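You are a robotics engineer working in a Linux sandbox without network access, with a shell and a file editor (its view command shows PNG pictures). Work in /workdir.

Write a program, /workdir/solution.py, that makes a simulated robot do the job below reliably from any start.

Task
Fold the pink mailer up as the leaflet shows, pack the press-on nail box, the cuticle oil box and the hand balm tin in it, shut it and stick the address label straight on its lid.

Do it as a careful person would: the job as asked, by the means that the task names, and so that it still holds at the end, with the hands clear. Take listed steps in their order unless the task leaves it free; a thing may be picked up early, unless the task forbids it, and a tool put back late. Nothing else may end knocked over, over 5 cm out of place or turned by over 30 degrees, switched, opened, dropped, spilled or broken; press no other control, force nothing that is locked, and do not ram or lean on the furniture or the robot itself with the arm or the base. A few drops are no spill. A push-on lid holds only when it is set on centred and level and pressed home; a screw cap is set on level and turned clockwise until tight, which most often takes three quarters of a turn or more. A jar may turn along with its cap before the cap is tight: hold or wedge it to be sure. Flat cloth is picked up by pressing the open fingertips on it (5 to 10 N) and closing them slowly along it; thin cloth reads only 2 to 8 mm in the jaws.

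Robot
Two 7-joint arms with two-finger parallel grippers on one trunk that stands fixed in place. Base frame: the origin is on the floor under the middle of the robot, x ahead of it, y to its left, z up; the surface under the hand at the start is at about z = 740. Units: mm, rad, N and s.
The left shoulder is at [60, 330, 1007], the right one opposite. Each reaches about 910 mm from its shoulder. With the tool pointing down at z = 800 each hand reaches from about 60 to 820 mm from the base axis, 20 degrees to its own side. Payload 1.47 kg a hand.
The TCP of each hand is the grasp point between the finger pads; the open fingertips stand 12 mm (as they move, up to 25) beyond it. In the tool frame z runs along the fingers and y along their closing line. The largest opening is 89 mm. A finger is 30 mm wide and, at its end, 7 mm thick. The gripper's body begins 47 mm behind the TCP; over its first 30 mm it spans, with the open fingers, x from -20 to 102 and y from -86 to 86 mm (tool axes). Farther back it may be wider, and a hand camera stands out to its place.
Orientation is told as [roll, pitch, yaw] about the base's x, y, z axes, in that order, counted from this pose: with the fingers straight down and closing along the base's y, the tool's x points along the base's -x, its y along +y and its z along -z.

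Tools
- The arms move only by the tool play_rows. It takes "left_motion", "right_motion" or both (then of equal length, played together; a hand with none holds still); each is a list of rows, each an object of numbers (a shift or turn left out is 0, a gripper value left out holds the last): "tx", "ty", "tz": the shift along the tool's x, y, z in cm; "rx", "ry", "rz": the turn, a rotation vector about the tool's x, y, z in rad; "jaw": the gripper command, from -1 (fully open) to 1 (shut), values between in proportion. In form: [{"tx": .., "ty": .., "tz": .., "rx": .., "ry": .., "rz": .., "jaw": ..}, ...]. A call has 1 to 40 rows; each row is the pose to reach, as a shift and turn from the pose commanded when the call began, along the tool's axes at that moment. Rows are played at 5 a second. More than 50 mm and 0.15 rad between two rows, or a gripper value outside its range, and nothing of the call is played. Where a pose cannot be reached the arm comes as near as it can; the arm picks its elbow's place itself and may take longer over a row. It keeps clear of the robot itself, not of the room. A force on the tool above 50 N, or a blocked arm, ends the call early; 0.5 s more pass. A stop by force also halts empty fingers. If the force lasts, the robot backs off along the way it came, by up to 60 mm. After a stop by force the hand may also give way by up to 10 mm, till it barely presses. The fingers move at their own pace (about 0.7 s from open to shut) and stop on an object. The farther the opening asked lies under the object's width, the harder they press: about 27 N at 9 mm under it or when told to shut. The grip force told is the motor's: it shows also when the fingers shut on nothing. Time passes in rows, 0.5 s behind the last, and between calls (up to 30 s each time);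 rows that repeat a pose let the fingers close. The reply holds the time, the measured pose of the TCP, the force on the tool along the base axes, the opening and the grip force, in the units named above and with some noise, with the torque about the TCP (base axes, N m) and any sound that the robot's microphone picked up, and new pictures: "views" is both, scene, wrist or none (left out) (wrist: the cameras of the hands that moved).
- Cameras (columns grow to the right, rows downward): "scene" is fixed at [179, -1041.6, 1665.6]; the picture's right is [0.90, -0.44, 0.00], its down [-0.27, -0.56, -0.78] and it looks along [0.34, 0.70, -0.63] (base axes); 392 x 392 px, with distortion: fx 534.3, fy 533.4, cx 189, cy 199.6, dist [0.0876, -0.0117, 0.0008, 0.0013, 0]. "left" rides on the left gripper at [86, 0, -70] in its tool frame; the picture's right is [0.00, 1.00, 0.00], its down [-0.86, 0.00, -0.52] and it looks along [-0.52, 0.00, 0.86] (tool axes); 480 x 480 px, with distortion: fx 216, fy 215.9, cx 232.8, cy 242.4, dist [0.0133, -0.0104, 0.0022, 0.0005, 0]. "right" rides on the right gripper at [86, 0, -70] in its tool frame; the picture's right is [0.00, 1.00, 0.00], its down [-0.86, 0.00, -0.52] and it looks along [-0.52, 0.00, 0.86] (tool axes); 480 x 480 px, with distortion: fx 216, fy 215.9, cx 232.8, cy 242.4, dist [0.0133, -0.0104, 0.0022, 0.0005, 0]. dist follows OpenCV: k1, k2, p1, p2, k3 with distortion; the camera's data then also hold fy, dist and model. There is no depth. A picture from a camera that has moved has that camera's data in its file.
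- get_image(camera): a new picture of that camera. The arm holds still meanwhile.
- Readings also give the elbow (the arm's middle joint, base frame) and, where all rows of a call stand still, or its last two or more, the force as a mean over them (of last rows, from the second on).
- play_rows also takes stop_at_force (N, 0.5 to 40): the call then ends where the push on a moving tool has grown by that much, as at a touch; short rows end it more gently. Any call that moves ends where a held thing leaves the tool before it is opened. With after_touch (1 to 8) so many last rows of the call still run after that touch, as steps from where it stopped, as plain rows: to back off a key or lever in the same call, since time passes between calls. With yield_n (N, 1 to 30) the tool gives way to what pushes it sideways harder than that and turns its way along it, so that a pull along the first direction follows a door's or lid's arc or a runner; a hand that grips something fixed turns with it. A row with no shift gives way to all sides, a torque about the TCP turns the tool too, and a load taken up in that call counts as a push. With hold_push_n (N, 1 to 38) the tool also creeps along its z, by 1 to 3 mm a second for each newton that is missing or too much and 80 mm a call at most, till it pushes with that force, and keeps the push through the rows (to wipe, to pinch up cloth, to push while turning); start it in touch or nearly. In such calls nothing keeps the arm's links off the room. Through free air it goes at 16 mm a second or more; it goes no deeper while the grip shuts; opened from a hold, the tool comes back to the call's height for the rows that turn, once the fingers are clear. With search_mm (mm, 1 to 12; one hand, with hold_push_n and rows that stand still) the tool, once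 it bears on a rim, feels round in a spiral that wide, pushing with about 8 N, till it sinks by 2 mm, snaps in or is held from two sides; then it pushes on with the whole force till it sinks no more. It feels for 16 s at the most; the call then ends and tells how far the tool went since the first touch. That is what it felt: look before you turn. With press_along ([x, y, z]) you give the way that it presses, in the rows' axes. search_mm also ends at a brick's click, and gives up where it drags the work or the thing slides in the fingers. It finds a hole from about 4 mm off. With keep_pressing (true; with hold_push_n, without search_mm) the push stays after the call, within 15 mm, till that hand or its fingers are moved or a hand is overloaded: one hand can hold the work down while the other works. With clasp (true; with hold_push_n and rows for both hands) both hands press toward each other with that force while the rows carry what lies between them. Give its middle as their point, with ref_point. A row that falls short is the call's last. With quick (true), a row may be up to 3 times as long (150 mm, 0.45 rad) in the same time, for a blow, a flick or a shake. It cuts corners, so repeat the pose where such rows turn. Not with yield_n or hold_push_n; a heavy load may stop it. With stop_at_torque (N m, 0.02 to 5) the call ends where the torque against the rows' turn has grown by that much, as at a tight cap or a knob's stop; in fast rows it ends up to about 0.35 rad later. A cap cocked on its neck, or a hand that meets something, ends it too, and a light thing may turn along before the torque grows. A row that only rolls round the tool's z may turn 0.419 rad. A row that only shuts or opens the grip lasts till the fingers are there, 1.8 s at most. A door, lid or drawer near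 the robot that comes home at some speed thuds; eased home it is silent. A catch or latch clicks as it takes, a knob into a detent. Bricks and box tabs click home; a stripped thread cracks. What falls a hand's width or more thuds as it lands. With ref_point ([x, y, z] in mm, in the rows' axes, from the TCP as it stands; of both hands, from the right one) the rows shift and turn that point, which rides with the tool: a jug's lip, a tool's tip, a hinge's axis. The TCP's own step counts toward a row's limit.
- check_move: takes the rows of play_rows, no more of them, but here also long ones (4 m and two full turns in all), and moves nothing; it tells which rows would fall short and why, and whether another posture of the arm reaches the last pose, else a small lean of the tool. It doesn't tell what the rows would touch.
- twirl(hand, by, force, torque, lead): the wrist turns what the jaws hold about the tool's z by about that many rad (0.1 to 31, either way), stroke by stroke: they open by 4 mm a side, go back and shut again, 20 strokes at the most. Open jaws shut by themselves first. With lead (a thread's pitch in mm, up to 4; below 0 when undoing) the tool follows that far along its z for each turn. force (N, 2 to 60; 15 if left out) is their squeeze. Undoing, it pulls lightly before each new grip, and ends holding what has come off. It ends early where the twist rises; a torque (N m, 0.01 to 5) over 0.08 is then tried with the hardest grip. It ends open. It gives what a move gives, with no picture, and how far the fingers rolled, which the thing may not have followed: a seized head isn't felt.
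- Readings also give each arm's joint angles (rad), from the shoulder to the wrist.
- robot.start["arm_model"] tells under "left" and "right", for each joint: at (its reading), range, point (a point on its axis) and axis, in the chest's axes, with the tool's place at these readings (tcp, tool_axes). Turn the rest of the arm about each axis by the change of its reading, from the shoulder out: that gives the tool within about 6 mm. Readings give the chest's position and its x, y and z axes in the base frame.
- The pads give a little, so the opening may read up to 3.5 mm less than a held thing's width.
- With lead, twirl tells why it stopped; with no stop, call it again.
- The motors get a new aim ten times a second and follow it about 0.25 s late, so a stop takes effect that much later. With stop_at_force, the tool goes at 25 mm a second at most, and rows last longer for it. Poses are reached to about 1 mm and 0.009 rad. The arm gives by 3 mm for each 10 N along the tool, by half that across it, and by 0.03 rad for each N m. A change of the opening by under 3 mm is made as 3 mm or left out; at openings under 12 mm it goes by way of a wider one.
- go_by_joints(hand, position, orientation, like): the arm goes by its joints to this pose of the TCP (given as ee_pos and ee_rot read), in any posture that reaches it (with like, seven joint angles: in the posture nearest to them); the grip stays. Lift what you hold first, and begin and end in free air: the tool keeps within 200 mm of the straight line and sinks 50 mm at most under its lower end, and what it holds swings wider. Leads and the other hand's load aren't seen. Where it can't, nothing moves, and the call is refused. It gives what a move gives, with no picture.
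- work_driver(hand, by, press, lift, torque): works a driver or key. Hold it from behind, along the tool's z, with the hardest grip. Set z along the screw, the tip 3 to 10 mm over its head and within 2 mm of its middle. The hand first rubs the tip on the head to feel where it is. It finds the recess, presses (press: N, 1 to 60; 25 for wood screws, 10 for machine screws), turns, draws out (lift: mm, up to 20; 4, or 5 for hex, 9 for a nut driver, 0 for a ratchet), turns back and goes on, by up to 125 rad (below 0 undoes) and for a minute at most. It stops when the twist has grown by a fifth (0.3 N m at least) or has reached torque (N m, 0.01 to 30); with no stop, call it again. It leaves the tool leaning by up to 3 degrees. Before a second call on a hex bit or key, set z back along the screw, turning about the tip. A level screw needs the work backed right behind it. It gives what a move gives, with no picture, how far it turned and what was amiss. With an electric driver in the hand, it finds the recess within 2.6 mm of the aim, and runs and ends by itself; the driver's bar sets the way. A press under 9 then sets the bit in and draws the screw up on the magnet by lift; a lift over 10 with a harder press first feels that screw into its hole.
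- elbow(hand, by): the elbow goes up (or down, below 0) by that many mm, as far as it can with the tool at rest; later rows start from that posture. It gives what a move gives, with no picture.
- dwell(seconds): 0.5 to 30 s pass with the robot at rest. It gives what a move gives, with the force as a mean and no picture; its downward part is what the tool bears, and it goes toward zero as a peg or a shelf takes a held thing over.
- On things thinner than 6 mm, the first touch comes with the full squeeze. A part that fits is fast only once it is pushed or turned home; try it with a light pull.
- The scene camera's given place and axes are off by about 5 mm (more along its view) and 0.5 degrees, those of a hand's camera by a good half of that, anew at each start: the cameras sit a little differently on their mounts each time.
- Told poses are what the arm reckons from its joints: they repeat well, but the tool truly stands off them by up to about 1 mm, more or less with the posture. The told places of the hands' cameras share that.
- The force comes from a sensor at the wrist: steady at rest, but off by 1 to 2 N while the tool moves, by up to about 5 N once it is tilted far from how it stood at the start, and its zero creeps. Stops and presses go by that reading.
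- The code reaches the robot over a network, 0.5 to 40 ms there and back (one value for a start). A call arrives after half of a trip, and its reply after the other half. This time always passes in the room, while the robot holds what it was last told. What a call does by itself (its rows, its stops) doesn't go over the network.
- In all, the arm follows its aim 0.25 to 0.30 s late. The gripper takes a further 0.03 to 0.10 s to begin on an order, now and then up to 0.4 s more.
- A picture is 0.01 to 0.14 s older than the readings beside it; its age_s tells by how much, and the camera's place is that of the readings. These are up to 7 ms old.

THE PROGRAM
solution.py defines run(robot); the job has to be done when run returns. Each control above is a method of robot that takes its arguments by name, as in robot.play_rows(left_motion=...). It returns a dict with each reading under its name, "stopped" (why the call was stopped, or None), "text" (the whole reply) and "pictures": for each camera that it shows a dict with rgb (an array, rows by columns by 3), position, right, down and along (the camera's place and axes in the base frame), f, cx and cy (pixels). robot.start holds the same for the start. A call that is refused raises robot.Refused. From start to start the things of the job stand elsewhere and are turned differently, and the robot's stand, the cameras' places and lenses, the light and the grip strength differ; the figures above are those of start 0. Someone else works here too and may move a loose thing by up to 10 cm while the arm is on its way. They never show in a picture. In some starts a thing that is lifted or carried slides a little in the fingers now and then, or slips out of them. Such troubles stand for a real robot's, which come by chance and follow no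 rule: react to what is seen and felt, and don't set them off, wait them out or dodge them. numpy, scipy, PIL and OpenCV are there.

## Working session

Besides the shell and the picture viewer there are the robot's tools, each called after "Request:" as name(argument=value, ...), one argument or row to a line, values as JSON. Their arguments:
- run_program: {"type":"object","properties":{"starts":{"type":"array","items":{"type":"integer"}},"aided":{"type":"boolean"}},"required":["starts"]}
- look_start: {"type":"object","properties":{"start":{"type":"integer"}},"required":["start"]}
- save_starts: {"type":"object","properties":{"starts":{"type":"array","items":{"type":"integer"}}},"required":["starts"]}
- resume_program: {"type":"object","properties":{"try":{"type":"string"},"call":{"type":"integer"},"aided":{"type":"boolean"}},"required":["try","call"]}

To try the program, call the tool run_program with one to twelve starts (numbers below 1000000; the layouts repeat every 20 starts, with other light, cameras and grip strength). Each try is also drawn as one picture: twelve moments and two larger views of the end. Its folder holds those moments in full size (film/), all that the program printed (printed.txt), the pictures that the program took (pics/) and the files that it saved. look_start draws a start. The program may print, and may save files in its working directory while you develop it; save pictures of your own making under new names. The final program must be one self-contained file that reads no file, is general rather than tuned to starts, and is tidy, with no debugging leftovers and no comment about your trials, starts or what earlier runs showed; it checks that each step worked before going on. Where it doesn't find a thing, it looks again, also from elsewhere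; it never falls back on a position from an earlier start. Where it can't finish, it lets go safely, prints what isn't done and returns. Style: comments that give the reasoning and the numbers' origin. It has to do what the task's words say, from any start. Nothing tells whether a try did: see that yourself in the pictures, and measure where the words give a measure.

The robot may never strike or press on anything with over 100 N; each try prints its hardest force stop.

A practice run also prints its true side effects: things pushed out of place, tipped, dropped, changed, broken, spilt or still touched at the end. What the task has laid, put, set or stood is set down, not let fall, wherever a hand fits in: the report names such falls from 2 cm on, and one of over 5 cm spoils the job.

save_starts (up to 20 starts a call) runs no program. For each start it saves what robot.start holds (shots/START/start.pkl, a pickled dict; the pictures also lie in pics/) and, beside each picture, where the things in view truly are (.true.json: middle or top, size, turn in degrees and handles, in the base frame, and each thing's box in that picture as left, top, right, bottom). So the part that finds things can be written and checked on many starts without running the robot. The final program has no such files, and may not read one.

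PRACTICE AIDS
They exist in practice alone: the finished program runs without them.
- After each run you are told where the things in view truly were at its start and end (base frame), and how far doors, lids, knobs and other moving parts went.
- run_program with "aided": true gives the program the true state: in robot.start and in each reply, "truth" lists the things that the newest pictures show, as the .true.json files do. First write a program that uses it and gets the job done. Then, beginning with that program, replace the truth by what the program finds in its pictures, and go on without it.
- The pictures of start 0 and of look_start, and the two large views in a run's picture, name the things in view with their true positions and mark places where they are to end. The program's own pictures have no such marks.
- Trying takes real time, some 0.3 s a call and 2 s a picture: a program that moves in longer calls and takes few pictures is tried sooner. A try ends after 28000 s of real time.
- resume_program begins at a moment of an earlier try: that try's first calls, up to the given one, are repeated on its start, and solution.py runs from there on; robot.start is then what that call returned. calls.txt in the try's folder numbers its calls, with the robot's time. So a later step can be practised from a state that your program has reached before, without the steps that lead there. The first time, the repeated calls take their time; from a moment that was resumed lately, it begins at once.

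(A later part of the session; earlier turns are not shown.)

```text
start 183: the program ran to its end; ended at 567 s after 299 calls; force stops 0; side effects: none; picture: runs/100_start183/film.png
truly, at the start (base frame, mm): pink mailer middle [553.0, 10.0, 741.0], turned -81.0 degrees; press-on nail box middle [516.0, 360.0, 748.0], turned -118.0 degrees; pink mailer inside top [557.0, 11.0, 743.0], turned -81.0 degrees; cuticle oil box middle [615.0, 373.0, 750.0], turned -75.0 degrees; hand balm tin middle [713.0, 283.0, 749.0], turned -83.0 degrees; address label middle [553.0, -314.0, 815.0], turned -61.0 degrees; pink mailer left inner wall middle [523.0, 201.0, 741.0], turned to 0.0 degrees (shut 90.0, open 0.0); pink mailer left wall top middle [528.0, 169.0, 741.0], turned to 0.0 degrees (shut 90.0, open 0.0); pink mailer left outer wall middle [533.0, 137.0, 741.0], turned to -0.0 degrees (shut 90.0, open 0.0); pink mailer front wall middle [466.0, -3.0, 741.0], turned to 0.0 degrees (shut 90.0, open 0.0); pink mailer right front ear middle [486.0, -123.0, 741.0], turned to -0.0 degrees (shut 90.0, open 0.0); pink mailer left front ear middle [448.0, 116.0, 741.0], turned to -0.0 degrees (shut 90.0, open 0.0); pink mailer left back ear middle [620.0, 144.0, 741.0], turned to 0.0 degrees (shut 90.0, open 0.0); pink mailer right outer wall middle [573.0, -116.0, 741.0], turned to -0.0 degrees (shut 90.0, open 0.0); pink mailer right wall top middle [578.0, -148.0, 741.0], turned to 0.0 degrees (shut 90.0, open 0.0); pink mailer left lid wing middle [710.0, 145.0, 741.0], turned to 0.0 degrees (shut 90.0, open 0.0)
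truly, at the end (base frame, mm): pink mailer middle [446.0, -38.0, 741.0], turned -91.0 degrees; address label middle [447.0, -58.0, 805.0], turned -92.0 degrees; pink mailer right wall top middle [445.0, -133.0, 801.0], turned to 87.0 degrees (shut 90.0, open 0.0); pink mailer left wall top middle [447.0, 57.0, 801.0], turned to 86.4 degrees (shut 90.0, open 0.0); label feeder middle [598.0, -290.0, 777.0], turned -61.0 degrees; pink mailer right outer wall middle [445.0, -137.0, 771.0], turned to 89.5 degrees (shut 90.0, open 0.0); pink mailer left outer wall middle [447.0, 60.0, 771.0], turned to 89.5 degrees (shut 90.0, open 0.0); pink mailer left lid wing middle [446.0, 48.0, 781.0], turned to 91.3 degrees (shut 90.0, open 0.0); pink mailer right lid wing middle [444.0, -120.0, 782.0], turned to 103.2 degrees (shut 90.0, open 0.0); pink mailer right inner wall middle [445.0, -129.0, 772.0], turned to 92.2 degrees (shut 90.0, open 0.0); pink mailer left inner wall middle [447.0, 53.0, 772.0], turned to 92.9 degrees (shut 90.0, open 0.0); pink mailer lid middle [447.0, -38.0, 803.0], turned to 86.8 degrees (shut 90.0, open 0.0); pink mailer tuck flap middle [390.0, -37.0, 779.0], turned to 92.7 degrees (shut 90.0, open 0.0); pink mailer front wall middle [387.0, -37.0, 771.0], turned to 89.4 degrees (shut 90.0, open 0.0); pink mailer back wall middle [505.0, -39.0, 771.0], turned to 90.8 degrees (shut 90.0, open 0.0)
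truly, parts that move: pink mailer left inner wall turns from 90 (shut) to 0 (open) degrees: 0 at the start, 0 to 100.1 on the way, 92.9 at the end; pink mailer left wall top turns from 90 (shut) to 0 (open) degrees: 0 at the start, 0 to 98.1 on the way, 86.4 at the end; pink mailer left outer wall turns from 90 (shut) to 0 (open) degrees: -0 at the start, -2 to 90.4 on the way, 89.5 at the end; pink mailer front wall turns from 90 (shut) to 0 (open) degrees: 0 at the start, -22.3 to 92.3 on the way, 89.4 at the end; pink mailer right front ear turns from 90 (shut) to 0 (open) degrees: -0 at the start, -0 to 92.7 on the way, 89.5 at the end; pink mailer left front ear turns from 90 (shut) to 0 (open) degrees: -0 at the start, -0 to 90.1 on the way, 89.5 at the end; pink mailer left back ear turns from 90 (shut) to 0 (open) degrees: 0 at the start, 0 to 90.1 on the way, 89.5 at the end; pink mailer right outer wall turns from 90 (shut) to 0 (open) degrees: -0 at the start, -0 to 90.5 on the way, 89.5 at the end

start 184: the program ran to its end; ended at 588 s after 308 calls; force stops 0; side effects: none; picture: runs/100_start184/film.png
truly, at the start (base frame, mm): pink mailer middle [552.0, -115.0, 741.0], turned -78.0 degrees; press-on nail box middle [544.0, 143.0, 748.0], turned 173.0 degrees; pink mailer inside top [555.0, -114.0, 743.0], turned -78.0 degrees; cuticle oil box middle [630.0, 234.0, 750.0], turned -120.0 degrees; hand balm tin middle [706.0, 119.0, 749.0], turned -99.0 degrees; address label middle [558.0, -429.0, 815.0], turned -95.0 degrees; pink mailer right wall top middle [585.0, -272.0, 741.0], turned to 0.0 degrees (shut 90.0, open 0.0); pink mailer right outer wall middle [578.0, -240.0, 741.0], turned to -0.0 degrees (shut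 90.0, open 0.0); pink mailer right inner wall middle [591.0, -304.0, 741.0], turned to 0.0 degrees (shut 90.0, open 0.0); pink mailer right front ear middle [491.0, -251.0, 741.0], turned to -0.0 degrees (shut 90.0, open 0.0); label feeder middle [609.0, -434.0, 777.0], turned -95.0 degrees; pink mailer right back ear middle [662.0, -215.0, 741.0], turned to 0.0 degrees (shut 90.0, open 0.0); pink mailer left inner wall middle [512.0, 74.0, 741.0], turned to 0.0 degrees (shut 90.0, open 0.0); pink mailer front wall middle [465.0, -133.0, 741.0], turned to 0.0 degrees (shut 90.0, open 0.0); pink mailer left wall top middle [518.0, 43.0, 741.0], turned to 0.0 degrees (shut 90.0, open 0.0); pink mailer left front ear middle [441.0, -14.0, 741.0], turned to -0.0 degrees (shut 90.0, open 0.0)
truly, at the end (base frame, mm): pink mailer middle [445.0, -174.0, 741.0], turned -90.0 degrees; address label middle [447.0, -196.0, 800.0], turned -91.0 degrees; pink mailer right wall top middle [445.0, -269.0, 801.0], turned to 88.3 degrees (shut 90.0, open 0.0); pink mailer left wall top middle [444.0, -78.0, 801.0], turned to 87.4 degrees (shut 90.0, open 0.0); label feeder middle [609.0, -434.0, 777.0], turned -95.0 degrees; pink mailer right outer wall middle [445.0, -272.0, 771.0], turned to 89.5 degrees (shut 90.0, open 0.0); pink mailer left outer wall middle [444.0, -75.0, 771.0], turned to 89.5 degrees (shut 90.0, open 0.0); pink mailer right inner wall middle [445.0, -265.0, 772.0], turned to 91.0 degrees (shut 90.0, open 0.0); pink mailer left lid wing middle [445.0, -87.0, 776.0], turned to 91.0 degrees (shut 90.0, open 0.0); pink mailer left inner wall middle [444.0, -82.0, 772.0], turned to 91.9 degrees (shut 90.0, open 0.0); pink mailer right lid wing middle [446.0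, -256.0, 777.0], turned to 103.2 degrees (shut 90.0, open 0.0); pink mailer lid middle [445.0, -174.0, 798.0], turned to 91.5 degrees (shut 90.0, open 0.0); pink mailer front wall middle [385.0, -174.0, 771.0], turned to 89.4 degrees (shut 90.0, open 0.0); pink mailer tuck flap middle [389.0, -174.0, 770.0], turned to 88.1 degrees (shut 90.0, open 0.0); pink mailer back wall middle [503.0, -173.0, 771.0], turned to 90.8 degrees (shut 90.0, open 0.0)
truly, parts that move: pink mailer right wall top turns from 90 (shut) to 0 (open) degrees: 0 at the start, 0 to 99.3 on the way, 88.3 at the end; pink mailer right outer wall turns from 90 (shut) to 0 (open) degrees: -0 at the start, -0 to 90.4 on the way, 89.5 at the end; pink mailer right inner wall turns from 90 (shut) to 0 (open) degrees: 0 at the start, 0 to 100.4 on the way, 91 at the end; pink mailer right front ear turns from 90 (shut) to 0 (open) degrees: -0 at the start, -0 to 91.7 on the way, 89.5 at the end; pink mailer right back ear turns from 90 (shut) to 0 (open) degrees: 0 at the start, -0.1 to 91.5 on the way, 89.5 at the end; pink mailer left inner wall turns from 90 (shut) to 0 (open) degrees: 0 at the start, 0 to 100.4 on the way, 91.9 at the end; pink mailer front wall turns from 90 (shut) to 0 (open) degrees: 0 at the start, -24.6 to 92.3 on the way, 89.4 at the end; pink mailer left wall top turns from 90 (shut) to 0 (open) degrees: 0 at the start, 0 to 98 on the way, 87.4 at the end

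start 185: the program ran to its end; ended at 583 s after 298 calls; force stops 0; side effects: none; picture: runs/100_start185/film.png
truly, at the start (base frame, mm): pink mailer middle [541.0, 91.0, 741.0], turned -83.0 degrees; press-on nail box middle [512.0, 423.0, 748.0], turned 52.0 degrees; pink mailer inside top [545.0, 91.0, 743.0], turned -83.0 degrees; cuticle oil box middle [616.0, 423.0, 750.0], turned 5.0 degrees; hand balm tin middle [719.0, 356.0, 749.0], turned -84.0 degrees; address label middle [590.0, -250.0, 815.0], turned -82.0 degrees; pink mailer right outer wall middle [555.0, -36.0, 741.0], turned to -0.0 degrees (shut 90.0, open 0.0); pink mailer right wall top middle [559.0, -69.0, 741.0], turned to 0.0 degrees (shut 90.0, open 0.0); pink mailer right inner wall middle [563.0, -101.0, 741.0], turned to 0.0 degrees (shut 90.0, open 0.0); pink mailer right front ear middle [468.0, -39.0, 741.0], turned to -0.0 degrees (shut 90.0, open 0.0); pink mailer right back ear middle [641.0, -20.0, 741.0], turned to 0.0 degrees (shut 90.0, open 0.0); pink mailer front wall middle [453.0, 81.0, 741.0], turned to 0.0 degrees (shut 90.0, open 0.0); pink mailer back wall middle [629.0, 101.0, 741.0], turned to -0.0 degrees (shut 90.0, open 0.0); pink mailer right lid wing middle [729.0, 3.0, 741.0], turned to 0.0 degrees (shut 90.0, open 0.0); label feeder middle [641.0, -242.0, 777.0], turned -82.0 degrees; pink mailer lid middle [715.0, 111.0, 741.0], turned to -0.0 degrees (shut 90.0, open 0.0)
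truly, at the end (base frame, mm): pink mailer middle [448.0, -60.0, 741.0], turned -90.0 degrees; address label middle [450.0, -82.0, 800.0], turned -91.0 degrees; pink mailer right wall top middle [447.0, -155.0, 801.0], turned to 85.6 degrees (shut 90.0, open 0.0); pink mailer left wall top middle [448.0, 35.0, 801.0], turned to 88.2 degrees (shut 90.0, open 0.0); pink mailer right outer wall middle [447.0, -159.0, 771.0], turned to 89.5 degrees (shut 90.0, open 0.0); pink mailer left outer wall middle [448.0, 38.0, 771.0], turned to 89.5 degrees (shut 90.0, open 0.0); pink mailer right inner wall middle [447.0, -152.0, 772.0], turned to 93.6 degrees (shut 90.0, open 0.0); pink mailer left lid wing middle [449.0, 26.0, 776.0], turned to 91.9 degrees (shut 90.0, open 0.0); pink mailer left inner wall middle [448.0, 31.0, 772.0], turned to 91.1 degrees (shut 90.0, open 0.0); pink mailer right lid wing middle [448.0, -142.0, 777.0], turned to 103.2 degrees (shut 90.0, open 0.0); label feeder middle [641.0, -242.0, 777.0], turned -82.0 degrees; pink mailer lid middle [448.0, -60.0, 798.0], turned to 91.4 degrees (shut 90.0, open 0.0); pink mailer front wall middle [388.0, -60.0, 771.0], turned to 89.4 degrees (shut 90.0, open 0.0); pink mailer tuck flap middle [391.0, -60.0, 770.0], turned to 88.1 degrees (shut 90.0, open 0.0); pink mailer back wall middle [506.0, -60.0, 771.0], turned to 90.9 degrees (shut 90.0, open 0.0)
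truly, parts that move: pink mailer right outer wall turns from 90 (shut) to 0 (open) degrees: -0 at the start, -0 to 90.4 on the way, 89.5 at the end; pink mailer right wall top turns from 90 (shut) to 0 (open) degrees: 0 at the start, 0 to 99.3 on the way, 85.6 at the end; pink mailer right inner wall turns from 90 (shut) to 0 (open) degrees: 0 at the start, 0 to 100.7 on the way, 93.6 at the end; pink mailer right front ear turns from 90 (shut) to 0 (open) degrees: -0 at the start, -0 to 91.1 on the way, 89.5 at the end; pink mailer right back ear turns from 90 (shut) to 0 (open) degrees: 0 at the start, 0 to 91.1 on the way, 89.5 at the end; pink mailer front wall turns from 90 (shut) to 0 (open) degrees: 0 at the start, -23.6 to 92.3 on the way, 89.4 at the end; pink mailer back wall turns from 90 (shut) to 0 (open) degrees: -0 at the start, -0 to 115.1 on the way, 90.9 at the end; pink mailer right lid wing turns from 90 (shut) to 0 (open) degrees: 0 at the start, -0.8 to 172 on the way, 103.2 at the end

start 186: the program ran to its end; ended at 573 s after 299 calls; force stops 0; side effects: none; picture: runs/100_start186/film.png
truly, at the start (base frame, mm): pink mailer middle [550.0, -32.0, 741.0], turned -98.0 degrees; press-on nail box middle [516.0, 259.0, 748.0], turned -20.0 degrees; pink mailer inside top [554.0, -33.0, 743.0], turned -98.0 degrees; cuticle oil box middle [600.0, 323.0, 750.0], turned -97.0 degrees; hand balm tin middle [698.0, 213.0, 749.0], turned -101.0 degrees; address label middle [538.0, -340.0, 815.0], turned -96.0 degrees; pink mailer right front ear middle [447.0, -141.0, 741.0], turned to -0.0 degrees (shut 90.0, open 0.0); pink mailer left inner wall middle [575.0, 159.0, 741.0], turned to 0.0 degrees (shut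 90.0, open 0.0); pink mailer left wall top middle [571.0, 127.0, 741.0], turned to 0.0 degrees (shut 90.0, open 0.0); pink mailer right outer wall middle [533.0, -159.0, 741.0], turned to -0.0 degrees (shut 90.0, open 0.0); pink mailer left front ear middle [479.0, 99.0, 741.0], turned to -0.0 degrees (shut 90.0, open 0.0); pink mailer right wall top middle [528.0, -192.0, 741.0], turned to 0.0 degrees (shut 90.0, open 0.0); pink mailer right inner wall middle [524.0, -224.0, 741.0], turned to 0.0 degrees (shut 90.0, open 0.0); pink mailer left outer wall middle [566.0, 94.0, 741.0], turned to -0.0 degrees (shut 90.0, open 0.0); pink mailer front wall middle [462.0, -21.0, 741.0], turned to 0.0 degrees (shut 90.0, open 0.0); pink mailer right back ear middle [620.0, -164.0, 741.0], turned to 0.0 degrees (shut 90.0, open 0.0)
truly, at the end (base frame, mm): pink mailer middle [455.0, -67.0, 741.0], turned -91.0 degrees; address label middle [457.0, -87.0, 800.0], turned -91.0 degrees; pink mailer right wall top middle [454.0, -163.0, 801.0], turned to 88.6 degrees (shut 90.0, open 0.0); label feeder middle [589.0, -345.0, 777.0], turned -96.0 degrees; pink mailer left wall top middle [457.0, 28.0, 801.0], turned to 87.5 degrees (shut 90.0, open 0.0); pink mailer right outer wall middle [454.0, -166.0, 771.0], turned to 89.5 degrees (shut 90.0, open 0.0); pink mailer left outer wall middle [457.0, 31.0, 771.0], turned to 89.5 degrees (shut 90.0, open 0.0); pink mailer right inner wall middle [454.0, -159.0, 772.0], turned to 90.7 degrees (shut 90.0, open 0.0); pink mailer left lid wing middle [457.0, 19.0, 776.0], turned to 91.2 degrees (shut 90.0, open 0.0); pink mailer left inner wall middle [457.0, 24.0, 772.0], turned to 91.8 degrees (shut 90.0, open 0.0); pink mailer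 lid middle [456.0, -67.0, 798.0], turned to 91.4 degrees (shut 90.0, open 0.0); pink mailer front wall middle [396.0, -67.0, 771.0], turned to 89.4 degrees (shut 90.0, open 0.0); pink mailer tuck flap middle [399.0, -67.0, 770.0], turned to 88.1 degrees (shut 90.0, open 0.0); pink mailer back wall middle [514.0, -68.0, 771.0], turned to 90.9 degrees (shut 90.0, open 0.0)
truly, parts that move: pink mailer right front ear turns from 90 (shut) to 0 (open) degrees: -0 at the start, -0 to 91.3 on the way, 89.5 at the end; pink mailer left inner wall turns from 90 (shut) to 0 (open) degrees: 0 at the start, 0 to 100.5 on the way, 91.8 at the end; pink mailer left wall top turns from 90 (shut) to 0 (open) degrees: 0 at the start, 0 to 99 on the way, 87.5 at the end; pink mailer right outer wall turns from 90 (shut) to 0 (open) degrees: -0 at the start, -0 to 90.4 on the way, 89.5 at the end; pink mailer left front ear turns from 90 (shut) to 0 (open) degrees: -0 at the start, -0 to 90.1 on the way, 89.5 at the end; pink mailer right wall top turns from 90 (shut) to 0 (open) degrees: 0 at the start, 0 to 99.4 on the way, 88.6 at the end; pink mailer right inner wall turns from 90 (shut) to 0 (open) degrees: 0 at the start, 0 to 100.8 on the way, 90.7 at the end; pink mailer left outer wall turns from 90 (shut) to 0 (open) degrees: -0 at the start, -2 to 90.4 on the way, 89.5 at the end

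start 187: the program ran to its end; ended at 585 s after 304 calls; force stops 0; side effects: none; picture: runs/100_start187/film.png
truly, at the start (base frame, mm): pink mailer middle [506.0, 24.0, 741.0], turned -70.0 degrees; press-on nail box middle [443.0, 340.0, 748.0], turned -18.0 degrees; pink mailer inside top [510.0, 26.0, 743.0], turned -70.0 degrees; cuticle oil box middle [549.0, 312.0, 750.0], turned 112.0 degrees; hand balm tin middle [639.0, 301.0, 749.0], turned -82.0 degrees; address label middle [531.0, -294.0, 815.0], turned -85.0 degrees; pink mailer right front ear middle [466.0, -120.0, 741.0], turned to -0.0 degrees (shut 90.0, open 0.0); pink mailer front wall middle [423.0, -7.0, 741.0], turned to 0.0 degrees (shut 90.0, open 0.0); pink mailer right outer wall middle [551.0, -96.0, 741.0], turned to -0.0 degrees (shut 90.0, open 0.0); pink mailer right wall top middle [562.0, -127.0, 741.0], turned to 0.0 degrees (shut 90.0, open 0.0); pink mailer right inner wall middle [573.0, -157.0, 741.0], turned to 0.0 degrees (shut 90.0, open 0.0); pink mailer right back ear middle [630.0, -59.0, 741.0], turned to 0.0 degrees (shut 90.0, open 0.0); label feeder middle [582.0, -290.0, 777.0], turned -85.0 degrees; pink mailer back wall middle [589.0, 55.0, 741.0], turned to -0.0 degrees (shut 90.0, open 0.0); pink mailer left front ear middle [382.0, 107.0, 741.0], turned to -0.0 degrees (shut 90.0, open 0.0); pink mailer left outer wall middle [462.0, 144.0, 741.0], turned to -0.0 degrees (shut 90.0, open 0.0)
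truly, at the end (base frame, mm): pink mailer middle [450.0, -19.0, 741.0], turned -91.0 degrees; address label middle [451.0, -41.0, 800.0], turned -91.0 degrees; pink mailer right wall top middle [449.0, -114.0, 801.0], turned to 87.1 degrees (shut 90.0, open 0.0); label feeder middle [582.0, -290.0, 777.0], turned -85.0 degrees; pink mailer left wall top middle [450.0, 76.0, 801.0], turned to 87.6 degrees (shut 90.0, open 0.0); pink mailer right outer wall middle [449.0, -118.0, 771.0], turned to 89.5 degrees (shut 90.0, open 0.0); pink mailer right inner wall middle [449.0, -110.0, 772.0], turned to 92.2 degrees (shut 90.0, open 0.0); pink mailer left outer wall middle [451.0, 79.0, 771.0], turned to 89.5 degrees (shut 90.0, open 0.0); pink mailer right lid wing middle [449.0, -101.0, 777.0], turned to 103.2 degrees (shut 90.0, open 0.0); pink mailer left inner wall middle [450.0, 72.0, 772.0], turned to 91.7 degrees (shut 90.0, open 0.0); pink mailer left lid wing middle [451.0, 67.0, 776.0], turned to 91.8 degrees (shut 90.0, open 0.0); pink mailer lid middle [450.0, -19.0, 798.0], turned to 91.5 degrees (shut 90.0, open 0.0); pink mailer front wall middle [390.0, -18.0, 771.0], turned to 89.4 degrees (shut 90.0, open 0.0); pink mailer tuck flap middle [393.0, -19.0, 770.0], turned to 88.1 degrees (shut 90.0, open 0.0); pink mailer back wall middle [508.0, -20.0, 771.0], turned to 90.8 degrees (shut 90.0, open 0.0)
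truly, parts that move: pink mailer right front ear turns from 90 (shut) to 0 (open) degrees: -0 at the start, -0 to 92 on the way, 89.5 at the end; pink mailer front wall turns from 90 (shut) to 0 (open) degrees: 0 at the start, -23.8 to 92.3 on the way, 89.4 at the end; pink mailer right outer wall turns from 90 (shut) to 0 (open) degrees: -0 at the start, -0 to 90.4 on the way, 89.5 at the end; pink mailer right wall top turns from 90 (shut) to 0 (open) degrees: 0 at the start, 0 to 99.2 on the way, 87.1 at the end; pink mailer right inner wall turns from 90 (shut) to 0 (open) degrees: 0 at the start, 0 to 100.5 on the way, 92.2 at the end; pink mailer right back ear turns from 90 (shut) to 0 (open) degrees: 0 at the start, 0 to 91.9 on the way, 89.5 at the end; pink mailer back wall turns from 90 (shut) to 0 (open) degrees: -0 at the start, -0 to 138.1 on the way, 90.8 at the end; pink mailer left front ear turns from 90 (shut) to 0 (open) degrees: -0 at the start, -0 to 90.1 on the way, 89.5 at the end

start 188: the program ran to its end; ended at 583 s after 313 calls; force stops 0; side effects: none; picture: runs/100_start188/film.png
truly, at the start (base frame, mm): pink mailer middle [502.0, -87.0, 741.0], turned -93.0 degrees; press-on nail box middle [469.0, 211.0, 748.0], turned -91.0 degrees; pink mailer inside top [506.0, -87.0, 743.0], turned -93.0 degrees; cuticle oil box middle [577.0, 215.0, 750.0], turned -66.0 degrees; hand balm tin middle [638.0, 133.0, 749.0], turned -90.0 degrees; address label middle [537.0, -437.0, 815.0], turned -92.0 degrees; pink mailer left inner wall middle [512.0, 106.0, 741.0], turned to 0.0 degrees (shut 90.0, open 0.0); pink mailer left wall top middle [510.0, 74.0, 741.0], turned to 0.0 degrees (shut 90.0, open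 0.0); pink mailer left outer wall middle [509.0, 41.0, 741.0], turned to -0.0 degrees (shut 90.0, open 0.0); pink mailer left back ear middle [595.0, 30.0, 741.0], turned to 0.0 degrees (shut 90.0, open 0.0); pink mailer right front ear middle [409.0, -203.0, 741.0], turned to -0.0 degrees (shut 90.0, open 0.0); pink mailer left front ear middle [421.0, 39.0, 741.0], turned to -0.0 degrees (shut 90.0, open 0.0); pink mailer right outer wall middle [496.0, -214.0, 741.0], turned to -0.0 degrees (shut 90.0, open 0.0); pink mailer left lid wing middle [684.0, 13.0, 741.0], turned to 0.0 degrees (shut 90.0, open 0.0); pink mailer right wall top middle [494.0, -247.0, 741.0], turned to 0.0 degrees (shut 90.0, open 0.0); pink mailer right inner wall middle [492.0, -279.0, 741.0], turned to 0.0 degrees (shut 90.0, open 0.0)
truly, at the end (base frame, mm): pink mailer middle [454.0, -116.0, 741.0], turned -90.0 degrees; address label middle [457.0, -137.0, 800.0], turned -91.0 degrees; pink mailer right wall top middle [454.0, -211.0, 801.0], turned to 86.5 degrees (shut 90.0, open 0.0); label feeder middle [588.0, -438.0, 777.0], turned -92.0 degrees; pink mailer left wall top middle [455.0, -21.0, 801.0], turned to 83.0 degrees (shut 90.0, open 0.0); pink mailer right outer wall middle [454.0, -214.0, 771.0], turned to 89.5 degrees (shut 90.0, open 0.0); pink mailer left outer wall middle [455.0, -17.0, 771.0], turned to 89.6 degrees (shut 90.0, open 0.0); pink mailer right inner wall middle [454.0, -207.0, 772.0], turned to 92.8 degrees (shut 90.0, open 0.0); pink mailer left lid wing middle [455.0, -29.0, 776.0], turned to 89.9 degrees (shut 90.0, open 0.0); pink mailer left inner wall middle [455.0, -25.0, 772.0], turned to 96.3 degrees (shut 90.0, open 0.0); pink mailer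 lid middle [455.0, -116.0, 798.0], turned to 91.5 degrees (shut 90.0, open 0.0); pink mailer front wall middle [395.0, -115.0, 771.0], turned to 89.4 degrees (shut 90.0, open 0.0); pink mailer tuck flap middle [398.0, -115.0, 770.0], turned to 88.1 degrees (shut 90.0, open 0.0); pink mailer back wall middle [513.0, -116.0, 771.0], turned to 90.8 degrees (shut 90.0, open 0.0)
truly, parts that move: pink mailer left inner wall turns from 90 (shut) to 0 (open) degrees: 0 at the start, 0 to 101.8 on the way, 96.3 at the end; pink mailer left wall top turns from 90 (shut) to 0 (open) degrees: 0 at the start, 0 to 93.1 on the way, 83 at the end; pink mailer left outer wall turns from 90 (shut) to 0 (open) degrees: -0 at the start, -1.5 to 90.4 on the way, 89.6 at the end; pink mailer left back ear turns from 90 (shut) to 0 (open) degrees: 0 at the start, -0.2 to 90.1 on the way, 89.5 at the end; pink mailer right front ear turns from 90 (shut) to 0 (open) degrees: -0 at the start, -0 to 91.8 on the way, 89.5 at the end; pink mailer left front ear turns from 90 (shut) to 0 (open) degrees: -0 at the start, -0 to 90.9 on the way, 89.5 at the end; pink mailer right outer wall turns from 90 (shut) to 0 (open) degrees: -0 at the start, -0 to 90.4 on the way, 89.5 at the end; pink mailer left lid wing turns from 90 (shut) to 0 (open) degrees: 0 at the start, -1 to 172 on the way, 89.9 at the end

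start 189: the program ran to its end; ended at 599 s after 325 calls; force stops 0; side effects: none; picture: runs/100_start189/film.png
truly, at the start (base frame, mm): pink mailer middle [556.0, -98.0, 741.0], turned -97.0 degrees; press-on nail box middle [508.0, 201.0, 748.0], turned 47.0 degrees; pink mailer inside top [560.0, -98.0, 743.0], turned -97.0 degrees; cuticle oil box middle [608.0, 197.0, 750.0], turned -104.0 degrees; hand balm tin middle [686.0, 189.0, 749.0], turned -95.0 degrees; address label middle [527.0, -396.0, 815.0], turned -91.0 degrees; pink mailer right front ear middle [454.0, -206.0, 741.0], turned to -0.0 degrees (shut 90.0, open 0.0); pink mailer left inner wall middle [581.0, 94.0, 741.0], turned to 0.0 degrees (shut 90.0, open 0.0); pink mailer left wall top middle [577.0, 62.0, 741.0], turned to 0.0 degrees (shut 90.0, open 0.0); pink mailer right outer wall middle [540.0, -224.0, 741.0], turned to -0.0 degrees (shut 90.0, open 0.0); pink mailer left front ear middle [486.0, 34.0, 741.0], turned to -0.0 degrees (shut 90.0, open 0.0); pink mailer right wall top middle [536.0, -257.0, 741.0], turned to 0.0 degrees (shut 90.0, open 0.0); pink mailer front wall middle [469.0, -86.0, 741.0], turned to 0.0 degrees (shut 90.0, open 0.0); pink mailer right inner wall middle [531.0, -289.0, 741.0], turned to 0.0 degrees (shut 90.0, open 0.0); pink mailer left outer wall middle [573.0, 29.0, 741.0], turned to -0.0 degrees (shut 90.0, open 0.0); label feeder middle [578.0, -397.0, 777.0], turned -91.0 degrees
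truly, at the end (base frame, mm): pink mailer middle [452.0, -127.0, 741.0], turned -91.0 degrees; address label middle [453.0, -147.0, 800.0], turned -91.0 degrees; label feeder middle [578.0, -397.0, 777.0], turned -91.0 degrees; pink mailer right wall top middle [450.0, -222.0, 801.0], turned to 89.0 degrees (shut 90.0, open 0.0); pink mailer left wall top middle [453.0, -32.0, 801.0], turned to 85.5 degrees (shut 90.0, open 0.0); pink mailer right outer wall middle [450.0, -225.0, 771.0], turned to 89.5 degrees (shut 90.0, open 0.0); pink mailer left outer wall middle [453.0, -28.0, 771.0], turned to 89.5 degrees (shut 90.0, open 0.0); pink mailer right inner wall middle [451.0, -218.0, 772.0], turned to 90.3 degrees (shut 90.0, open 0.0); pink mailer right lid wing middle [451.0, -209.0, 777.0], turned to 103.2 degrees (shut 90.0, open 0.0); pink mailer left inner wall middle [453.0, -35.0, 772.0], turned to 93.8 degrees (shut 90.0, open 0.0); pink mailer left lid wing middle [454.0, -41.0, 776.0], turned to 92.1 degrees (shut 90.0, open 0.0); pink mailer lid middle [453.0, -127.0, 798.0], turned to 91.5 degrees (shut 90.0, open 0.0); pink mailer front wall middle [393.0, -126.0, 771.0], turned to 89.4 degrees (shut 90.0, open 0.0); pink mailer tuck flap middle [396.0, -126.0, 770.0], turned to 88.1 degrees (shut 90.0, open 0.0); pink mailer back wall middle [510.0, -128.0, 771.0], turned to 90.8 degrees (shut 90.0, open 0.0)
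truly, parts that move: pink mailer right front ear turns from 90 (shut) to 0 (open) degrees: -0 at the start, -0 to 91.3 on the way, 89.5 at the end; pink mailer left inner wall turns from 90 (shut) to 0 (open) degrees: 0 at the start, 0 to 100.9 on the way, 93.8 at the end; pink mailer left wall top turns from 90 (shut) to 0 (open) degrees: 0 at the start, 0 to 98.3 on the way, 85.5 at the end; pink mailer right outer wall turns from 90 (shut) to 0 (open) degrees: -0 at the start, -0 to 90.4 on the way, 89.5 at the end; pink mailer left front ear turns from 90 (shut) to 0 (open) degrees: -0 at the start, -0 to 90.1 on the way, 89.5 at the end; pink mailer right wall top turns from 90 (shut) to 0 (open) degrees: 0 at the start, 0 to 99.5 on the way, 89 at the end; pink mailer front wall turns from 90 (shut) to 0 (open) degrees: 0 at the start, -19.7 to 91.9 on the way, 89.4 at the end; pink mailer right inner wall turns from 90 (shut) to 0 (open) degrees: 0 at the start, 0 to 100.2 on the way, 90.3 at the end
```

```bash
cd /workdir; ls runs | tail -15; ls runs/100_start183; wc -l solution.py; cat runs/100_start183/printed.txt | head -30
```

```text
098_start117
098_start167
098_start170
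098_start175
099_start175
100_start180
100_start181
100_start182
100_start183
100_start184
100_start185
100_start186
100_start187
100_start188
100_start189
calls.txt
film
film.png
pics
printed.txt
solution.py
1754 solution.py
```

```bash
cd /workdir; cat src/g_shut.py
```

```text
# ---------------------------------------------------------------- shutting

LID_LENGTH = LID_V - BACK_V


def slanted(side):
    """Fingers pointing in and down from that side, closing across the standing lid."""
    return aim((-side, 0, -1), side * X)


def wing_sweep(side, wing):
    """Shut fingers behind a wing of the standing lid, 32 mm from its crease."""
    c, s = cos_sin(wing)
    return against(vec(side * (WING_U + 32 * c), LID_AT[1] - 32 * s, 128), vec(side * s, c, 0), slanted(side))


def wing_pinch(side, wing):
    """Open jaws with one finger on the wing and the other behind the lid, ready to squeeze."""
    c, s = cos_sin(wing)
    turn = rot(Z, side * np.interp(wing, (100, 150), (25, 0)))
    R, across, normal = turn @ slanted(side), turn @ Y, vec(side * s, c, 0)
    front = vec(side * (WING_U + 26 * c), LID_AT[1] - 26 * s, 122) + normal * (MID + 15 * abs(R[:, 0] @ normal))
    gap = (LID_AT[1] + np.interp(wing, (100, 150), (18, 4)) - front[1]) / across[1]
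    return tips_at(front + across * gap / 2, R, gap)


def flap_sweep(side, flap):
    """Shut fingers behind the tuck flap of the standing lid, 34 mm from its crease."""
    c, s = cos_sin(flap)
    point = LID_AT + vec(side * 10, 0.5 - 34 * s, LID_LENGTH + 34 * c)
    return against(point, vec(0, c, s), aim(-Z, side * X))


def closing_side(bench):
    """The hand on whose side the mailer stands has the reach to work over its middle."""
    return LEFT if bench.mailer["y"] > 0 else RIGHT


def hold_lid(bench, side, u, w):
    arms, hold = bench.arms, bench.box(tips_at((side * u, LID_AT[1], w), slanted(side), 0))
    arms.fly({side: hold.backed(90).opened(40)})
    arms.move(side, hold.opened(40))
    arms.grip(side, 0)
    if not holds(arms, side):
        raise Trouble("the lid could not be gripped")


def release_lid(bench, side):
    bench.arms.grip(side, 30, rows=4)
    bench.arms.move(side, bench.arms.at[side].backed(90))


def fold_flap(bench):
    """Sweep the tuck flap round to 160 degrees, which leaves it at 78: still springy enough to hold
    the lid shut against the front wall. The other hand holds the lid under the flap's way."""
    arms, box, side = bench.arms, bench.box, closing_side(bench)
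    hold_lid(bench, -side, 74, 112)
    path = [box(flap_sweep(side, a)) for a in (-20, *range(-10, 161, 10), 160, *range(140, 39, -20))]
    arms.move(side, arms.at[side].raised(90))
    arms.fly({side: path[0].raised(50)})
    arms.move(side, *path, path[-1].raised(30), path[-1].shifted(box.way(side * 150, 30, 60)))
    bench.mailer["flap"] = 78.0
    release_lid(bench, -side)


def fold_wing(bench, side):
    """Sweep a wing round, and then squeeze it flat on the lid and keep it so."""
    arms, box = bench.arms, bench.box
    sweep = [box(wing_sweep(side, a)) for a in (-25, *range(-10, 150, 12), 150, 150, *range(130, 59, -20))]
    for attempt in range(3):
        if not bench.mailer["wing", side]:
            arms.fly({side: sweep[0].shifted(box.way(side * 60, 0, 60))})
            arms.move(side, *sweep, sweep[-1].shifted(box.way(side * 50, 0, 50)))
        arms.fly({side: box(wing_pinch(side, 65)).backed(70)})
        arms.move(side, *[box(wing_pinch(side, a)) for a in (65, *range(72, 161, 8))],
                  *[box(tips_at((side * (WING_U - 24), LID_AT[1] - 2, 122), slanted(side), 0))] * 5)
        bench.mailer["wing", side] = 100.0 * holds(arms, side, (5, 12))
        if bench.mailer["wing", side]:
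            return
        release_lid(bench, side)
    raise Trouble("the lid's wing could not be squeezed flat")


def crease_lid(bench):
    """Fold the tuck flap and both wings far enough to stay inside the walls. The mailer is light, so
    one hand always holds the lid; for a wing as far in as the fingers go, or the twist would pry them
    open. The right wing, squeezed for longer because it is the second hold, stays at 103 degrees and
    the left one at 92."""
    arms, side = bench.arms, closing_side(bench)
    bench.hover(-side, 270)
    bench.inspect(side, 270, {"back": 2, "lid": 4})
    if not bench.mailer["flap"]:
        fold_flap(bench)
    if not bench.mailer["wing", RIGHT]:
        hold_lid(bench, LEFT, 62, 126)
    fold_wing(bench, RIGHT)
    release_lid(bench, LEFT)
    fold_wing(bench, LEFT)
    release = {s: [bench.box(wing_pinch(s, a)) for a in range(160, 79, -20)] for s in NAME}
    arms.play({s: path + [path[-1].backed(70)] for s, path in release.items()})


def cage(side, lid, flap, out):
    """Jaws over the crease between lid and tuck flap, with the lid `lid` degrees short of shut: the
    rear fingertip is on the lid, the front one on the flap, `out` from the crease."""
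    c, s = cos_sin(lid)
    crease, normal = vec(side * 10, 59.5 - LID_LENGTH * c, LID_AT[2] + LID_LENGTH * s), vec(0, s, c)
    tilt = rot(X, -0.7 * max(0, lid - flap / 2))
    c, s = cos_sin(lid - flap)
    front = crease + vec(0, -c, s) * out + vec(0, s, c) * MID
    gap = (MID - (front - crease) @ normal) / (tilt @ Y @ normal)
    return tips_at(front + tilt @ Y * gap / 2, aim(tilt @ -Z, side * X), gap)


def lid_push(side, lid):
    """The rear fingertip on the lid near its front edge, the front one clear of the front wall."""
    c, s = cos_sin(lid)
    front = 59.5 - LID_LENGTH * c - 14
    rear = 59.5 - (LID_LENGTH - 50) * c + MID * s
    w = LID_AT[2] + (LID_LENGTH - 50) * s + MID * c
    return tips_at((side * 10, (front + rear) / 2, w), aim(-Z, side * X), rear - front)


# How far the lid is short of shut, the flap's fold, and the front finger's place on the flap. The
# flap is bent in past square just while its end passes the front wall.
CLOSING = np.array([(86, 72, 30), (70, 80, 32), (50, 90, 30), (35, 102, 28), (24, 106, 24), (17, 102, 19)])


def closing_keys(short):
    """The way down for a lid that starts `short` of shut; once lowered, it springs back only half way."""
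    first = [np.interp(short, CLOSING[::-1, 0], column) for column in CLOSING[::-1].T]
    return [(short, 72, 30), first, *between([first, *CLOSING[CLOSING[:, 0] < short]], 4)]


def lid_is_home(bench, side):
    """Press the lid down near its front edge and let it up slowly: let go at once, it would spring
    out. Pictures from above can't tell its last few degrees, but the height of a light touch does."""
    arms, box = bench.arms, bench.box
    over = box(tips_at((side * 10, -35, TRAY_HEIGHT + 12), aim(-Z, side * X), 0))
    arms.move(side, arms.at[side].raised(50), *[over.raised(50)] * 4, over.raised(15), over)
    for newtons in (8, 18):
        arms.press(side, newtons)
        arms.move(side, arms.at[side].raised(12), step=1.5)
        arms.move(side, over.raised(-15), stop_at_force=1.5)
        ajar = arms.measured(side).p[2] - over.raised(-12).p[2]
        if ajar < 5:
            break
    arms.move(side, arms.at[side].raised(6), step=1.5)
    arms.move(side, arms.at[side].raised(60))
    return ajar < 5


def shut_lid(bench):
    arms, side = bench.arms, closing_side(bench)
    bench.hover(-side, 270)
    bench.inspect(side, 270, {"back": 2, "lid": 6, "flap": 8, ("wing", LEFT): 8, ("wing", RIGHT): 8})
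    if bench.mailer["lid"] < 60:
        box, short = bench.box, min(90 - bench.mailer["lid"], CLOSING[0, 0])
        # The jaws come down wide enough for a lid that leans back, and draw it forward as they close.
        leaning = max(94 - bench.mailer["back"] - bench.mailer["lid"], 0)
        over = arms.eased(side, box(cage(side, short, 66, 30)))
        over = over.opened(min(over.gap + 16 + 2 * LID_LENGTH * np.radians(leaning), OPEN))
        arms.move(side, arms.at[side].raised(50))
        arms.fly({side: arms.eased(side, over.raised(45))})
        path = [arms.eased(side, box(cage(side, *key))) for key in closing_keys(short)]
        arms.move(side, over, over.opened(over.gap / 2 + path[0].gap / 2), *path)
        arms.move(side, *[box(lid_push(side, a)) for a in (14, 11, 8, 6, 4, 2, 1, 0, -1, -2, -3)], stop_at_force=15)
        if arms.measured(side).p[2] > box(lid_push(side, 5)).p[2]:
            # Lifted straight, the jaws would take the mailer with them.
            arms.move(side, *[pose.opened(OPEN) for pose in path[::-2]], over.raised(30).opened(OPEN))
            raise Trouble("the lid stood on a wall")
        arms.move(side, arms.at[side].raised(15), step=5)
        bench.mailer.update({"lid": 90.0, "flap": 90.0, ("wing", LEFT): 90.0, ("wing", RIGHT): 90.0})
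    if not lid_is_home(bench, side):
        raise Trouble("the lid did not stay shut")
```

```bash
cd /workdir; cat runs/100_start183/calls.txt | tail -75; ls runs/100_start183/pics | tail -30; ls runs/100_start183/film
```

```text
225 410.3 s get_image
226 410.4 s get_image
227 412.1 s play_rows
228 417.6 s go_by_joints
229 419.5 s play_rows
230 419.5 s get_image
231 419.5 s get_image
232 421.4 s play_rows
233 422.4 s play_rows
234 424.3 s play_rows
235 426.0 s play_rows
236 428.1 s play_rows
237 435.8 s play_rows
238 437.3 s play_rows
239 438.2 s play_rows
240 439.0 s play_rows
241 439.9 s play_rows
242 441.8 s play_rows
243 443.7 s play_rows
244 449.1 s play_rows
245 450.6 s play_rows
246 454.9 s play_rows
247 456.6 s play_rows
248 457.6 s play_rows
249 458.6 s play_rows
250 464.1 s play_rows
251 465.8 s play_rows
252 470.1 s play_rows
253 472.6 s play_rows
254 474.6 s play_rows
255 476.8 s play_rows
256 476.8 s get_image
257 476.9 s get_image
258 478.0 s play_rows
259 480.3 s play_rows
260 486.5 s play_rows
261 489.6 s play_rows
262 492.1 s play_rows
263 494.2 s play_rows
264 495.9 s play_rows
265 498.1 s play_rows
266 499.1 s play_rows
267 500.4 s play_rows
268 501.3 s play_rows
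269 504.0 s play_rows
270 506.1 s play_rows
271 506.1 s get_image
272 506.2 s get_image
273 510.9 s play_rows
274 510.9 s get_image
275 513.7 s play_rows
276 513.7 s get_image
277 515.3 s play_rows
278 519.2 s play_rows
279 521.1 s play_rows
280 529.6 s play_rows
281 530.4 s play_rows
282 530.4 s get_image
283 532.4 s play_rows
284 532.4 s get_image
285 534.4 s play_rows
286 537.7 s play_rows
287 538.6 s play_rows
288 540.4 s play_rows
289 542.5 s play_rows
290 544.0 s play_rows
291 545.4 s play_rows
292 547.5 s play_rows
293 548.2 s play_rows
294 554.2 s play_rows
295 560.3 s play_rows
296 561.6 s play_rows
297 561.6 s get_image
298 563.7 s play_rows
299 566.8 s play_rows
250_left.json
250_left.png
256_right.json
256_right.png
263_left.json
263_left.png
264_right.json
264_right.png
268_right.json
268_right.png
269_left.json
269_left.png
296_right.json
296_right.png
297_left.json
297_left.png
312_left.json
312_left.png
313_right.json
313_right.png
315_right.json
315_right.png
317_right.json
317_right.png
324_left.json
324_left.png
326_left.json
326_left.png
340_left.json
340_left.png
00_0s.png
01_28s.png
02_60s.png
03_87s.png
04_115s.png
05_147s.png
06_184s.png
07_233s.png
08_295s.png
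09_367s.png
10_464s.png
11_567s.png
```

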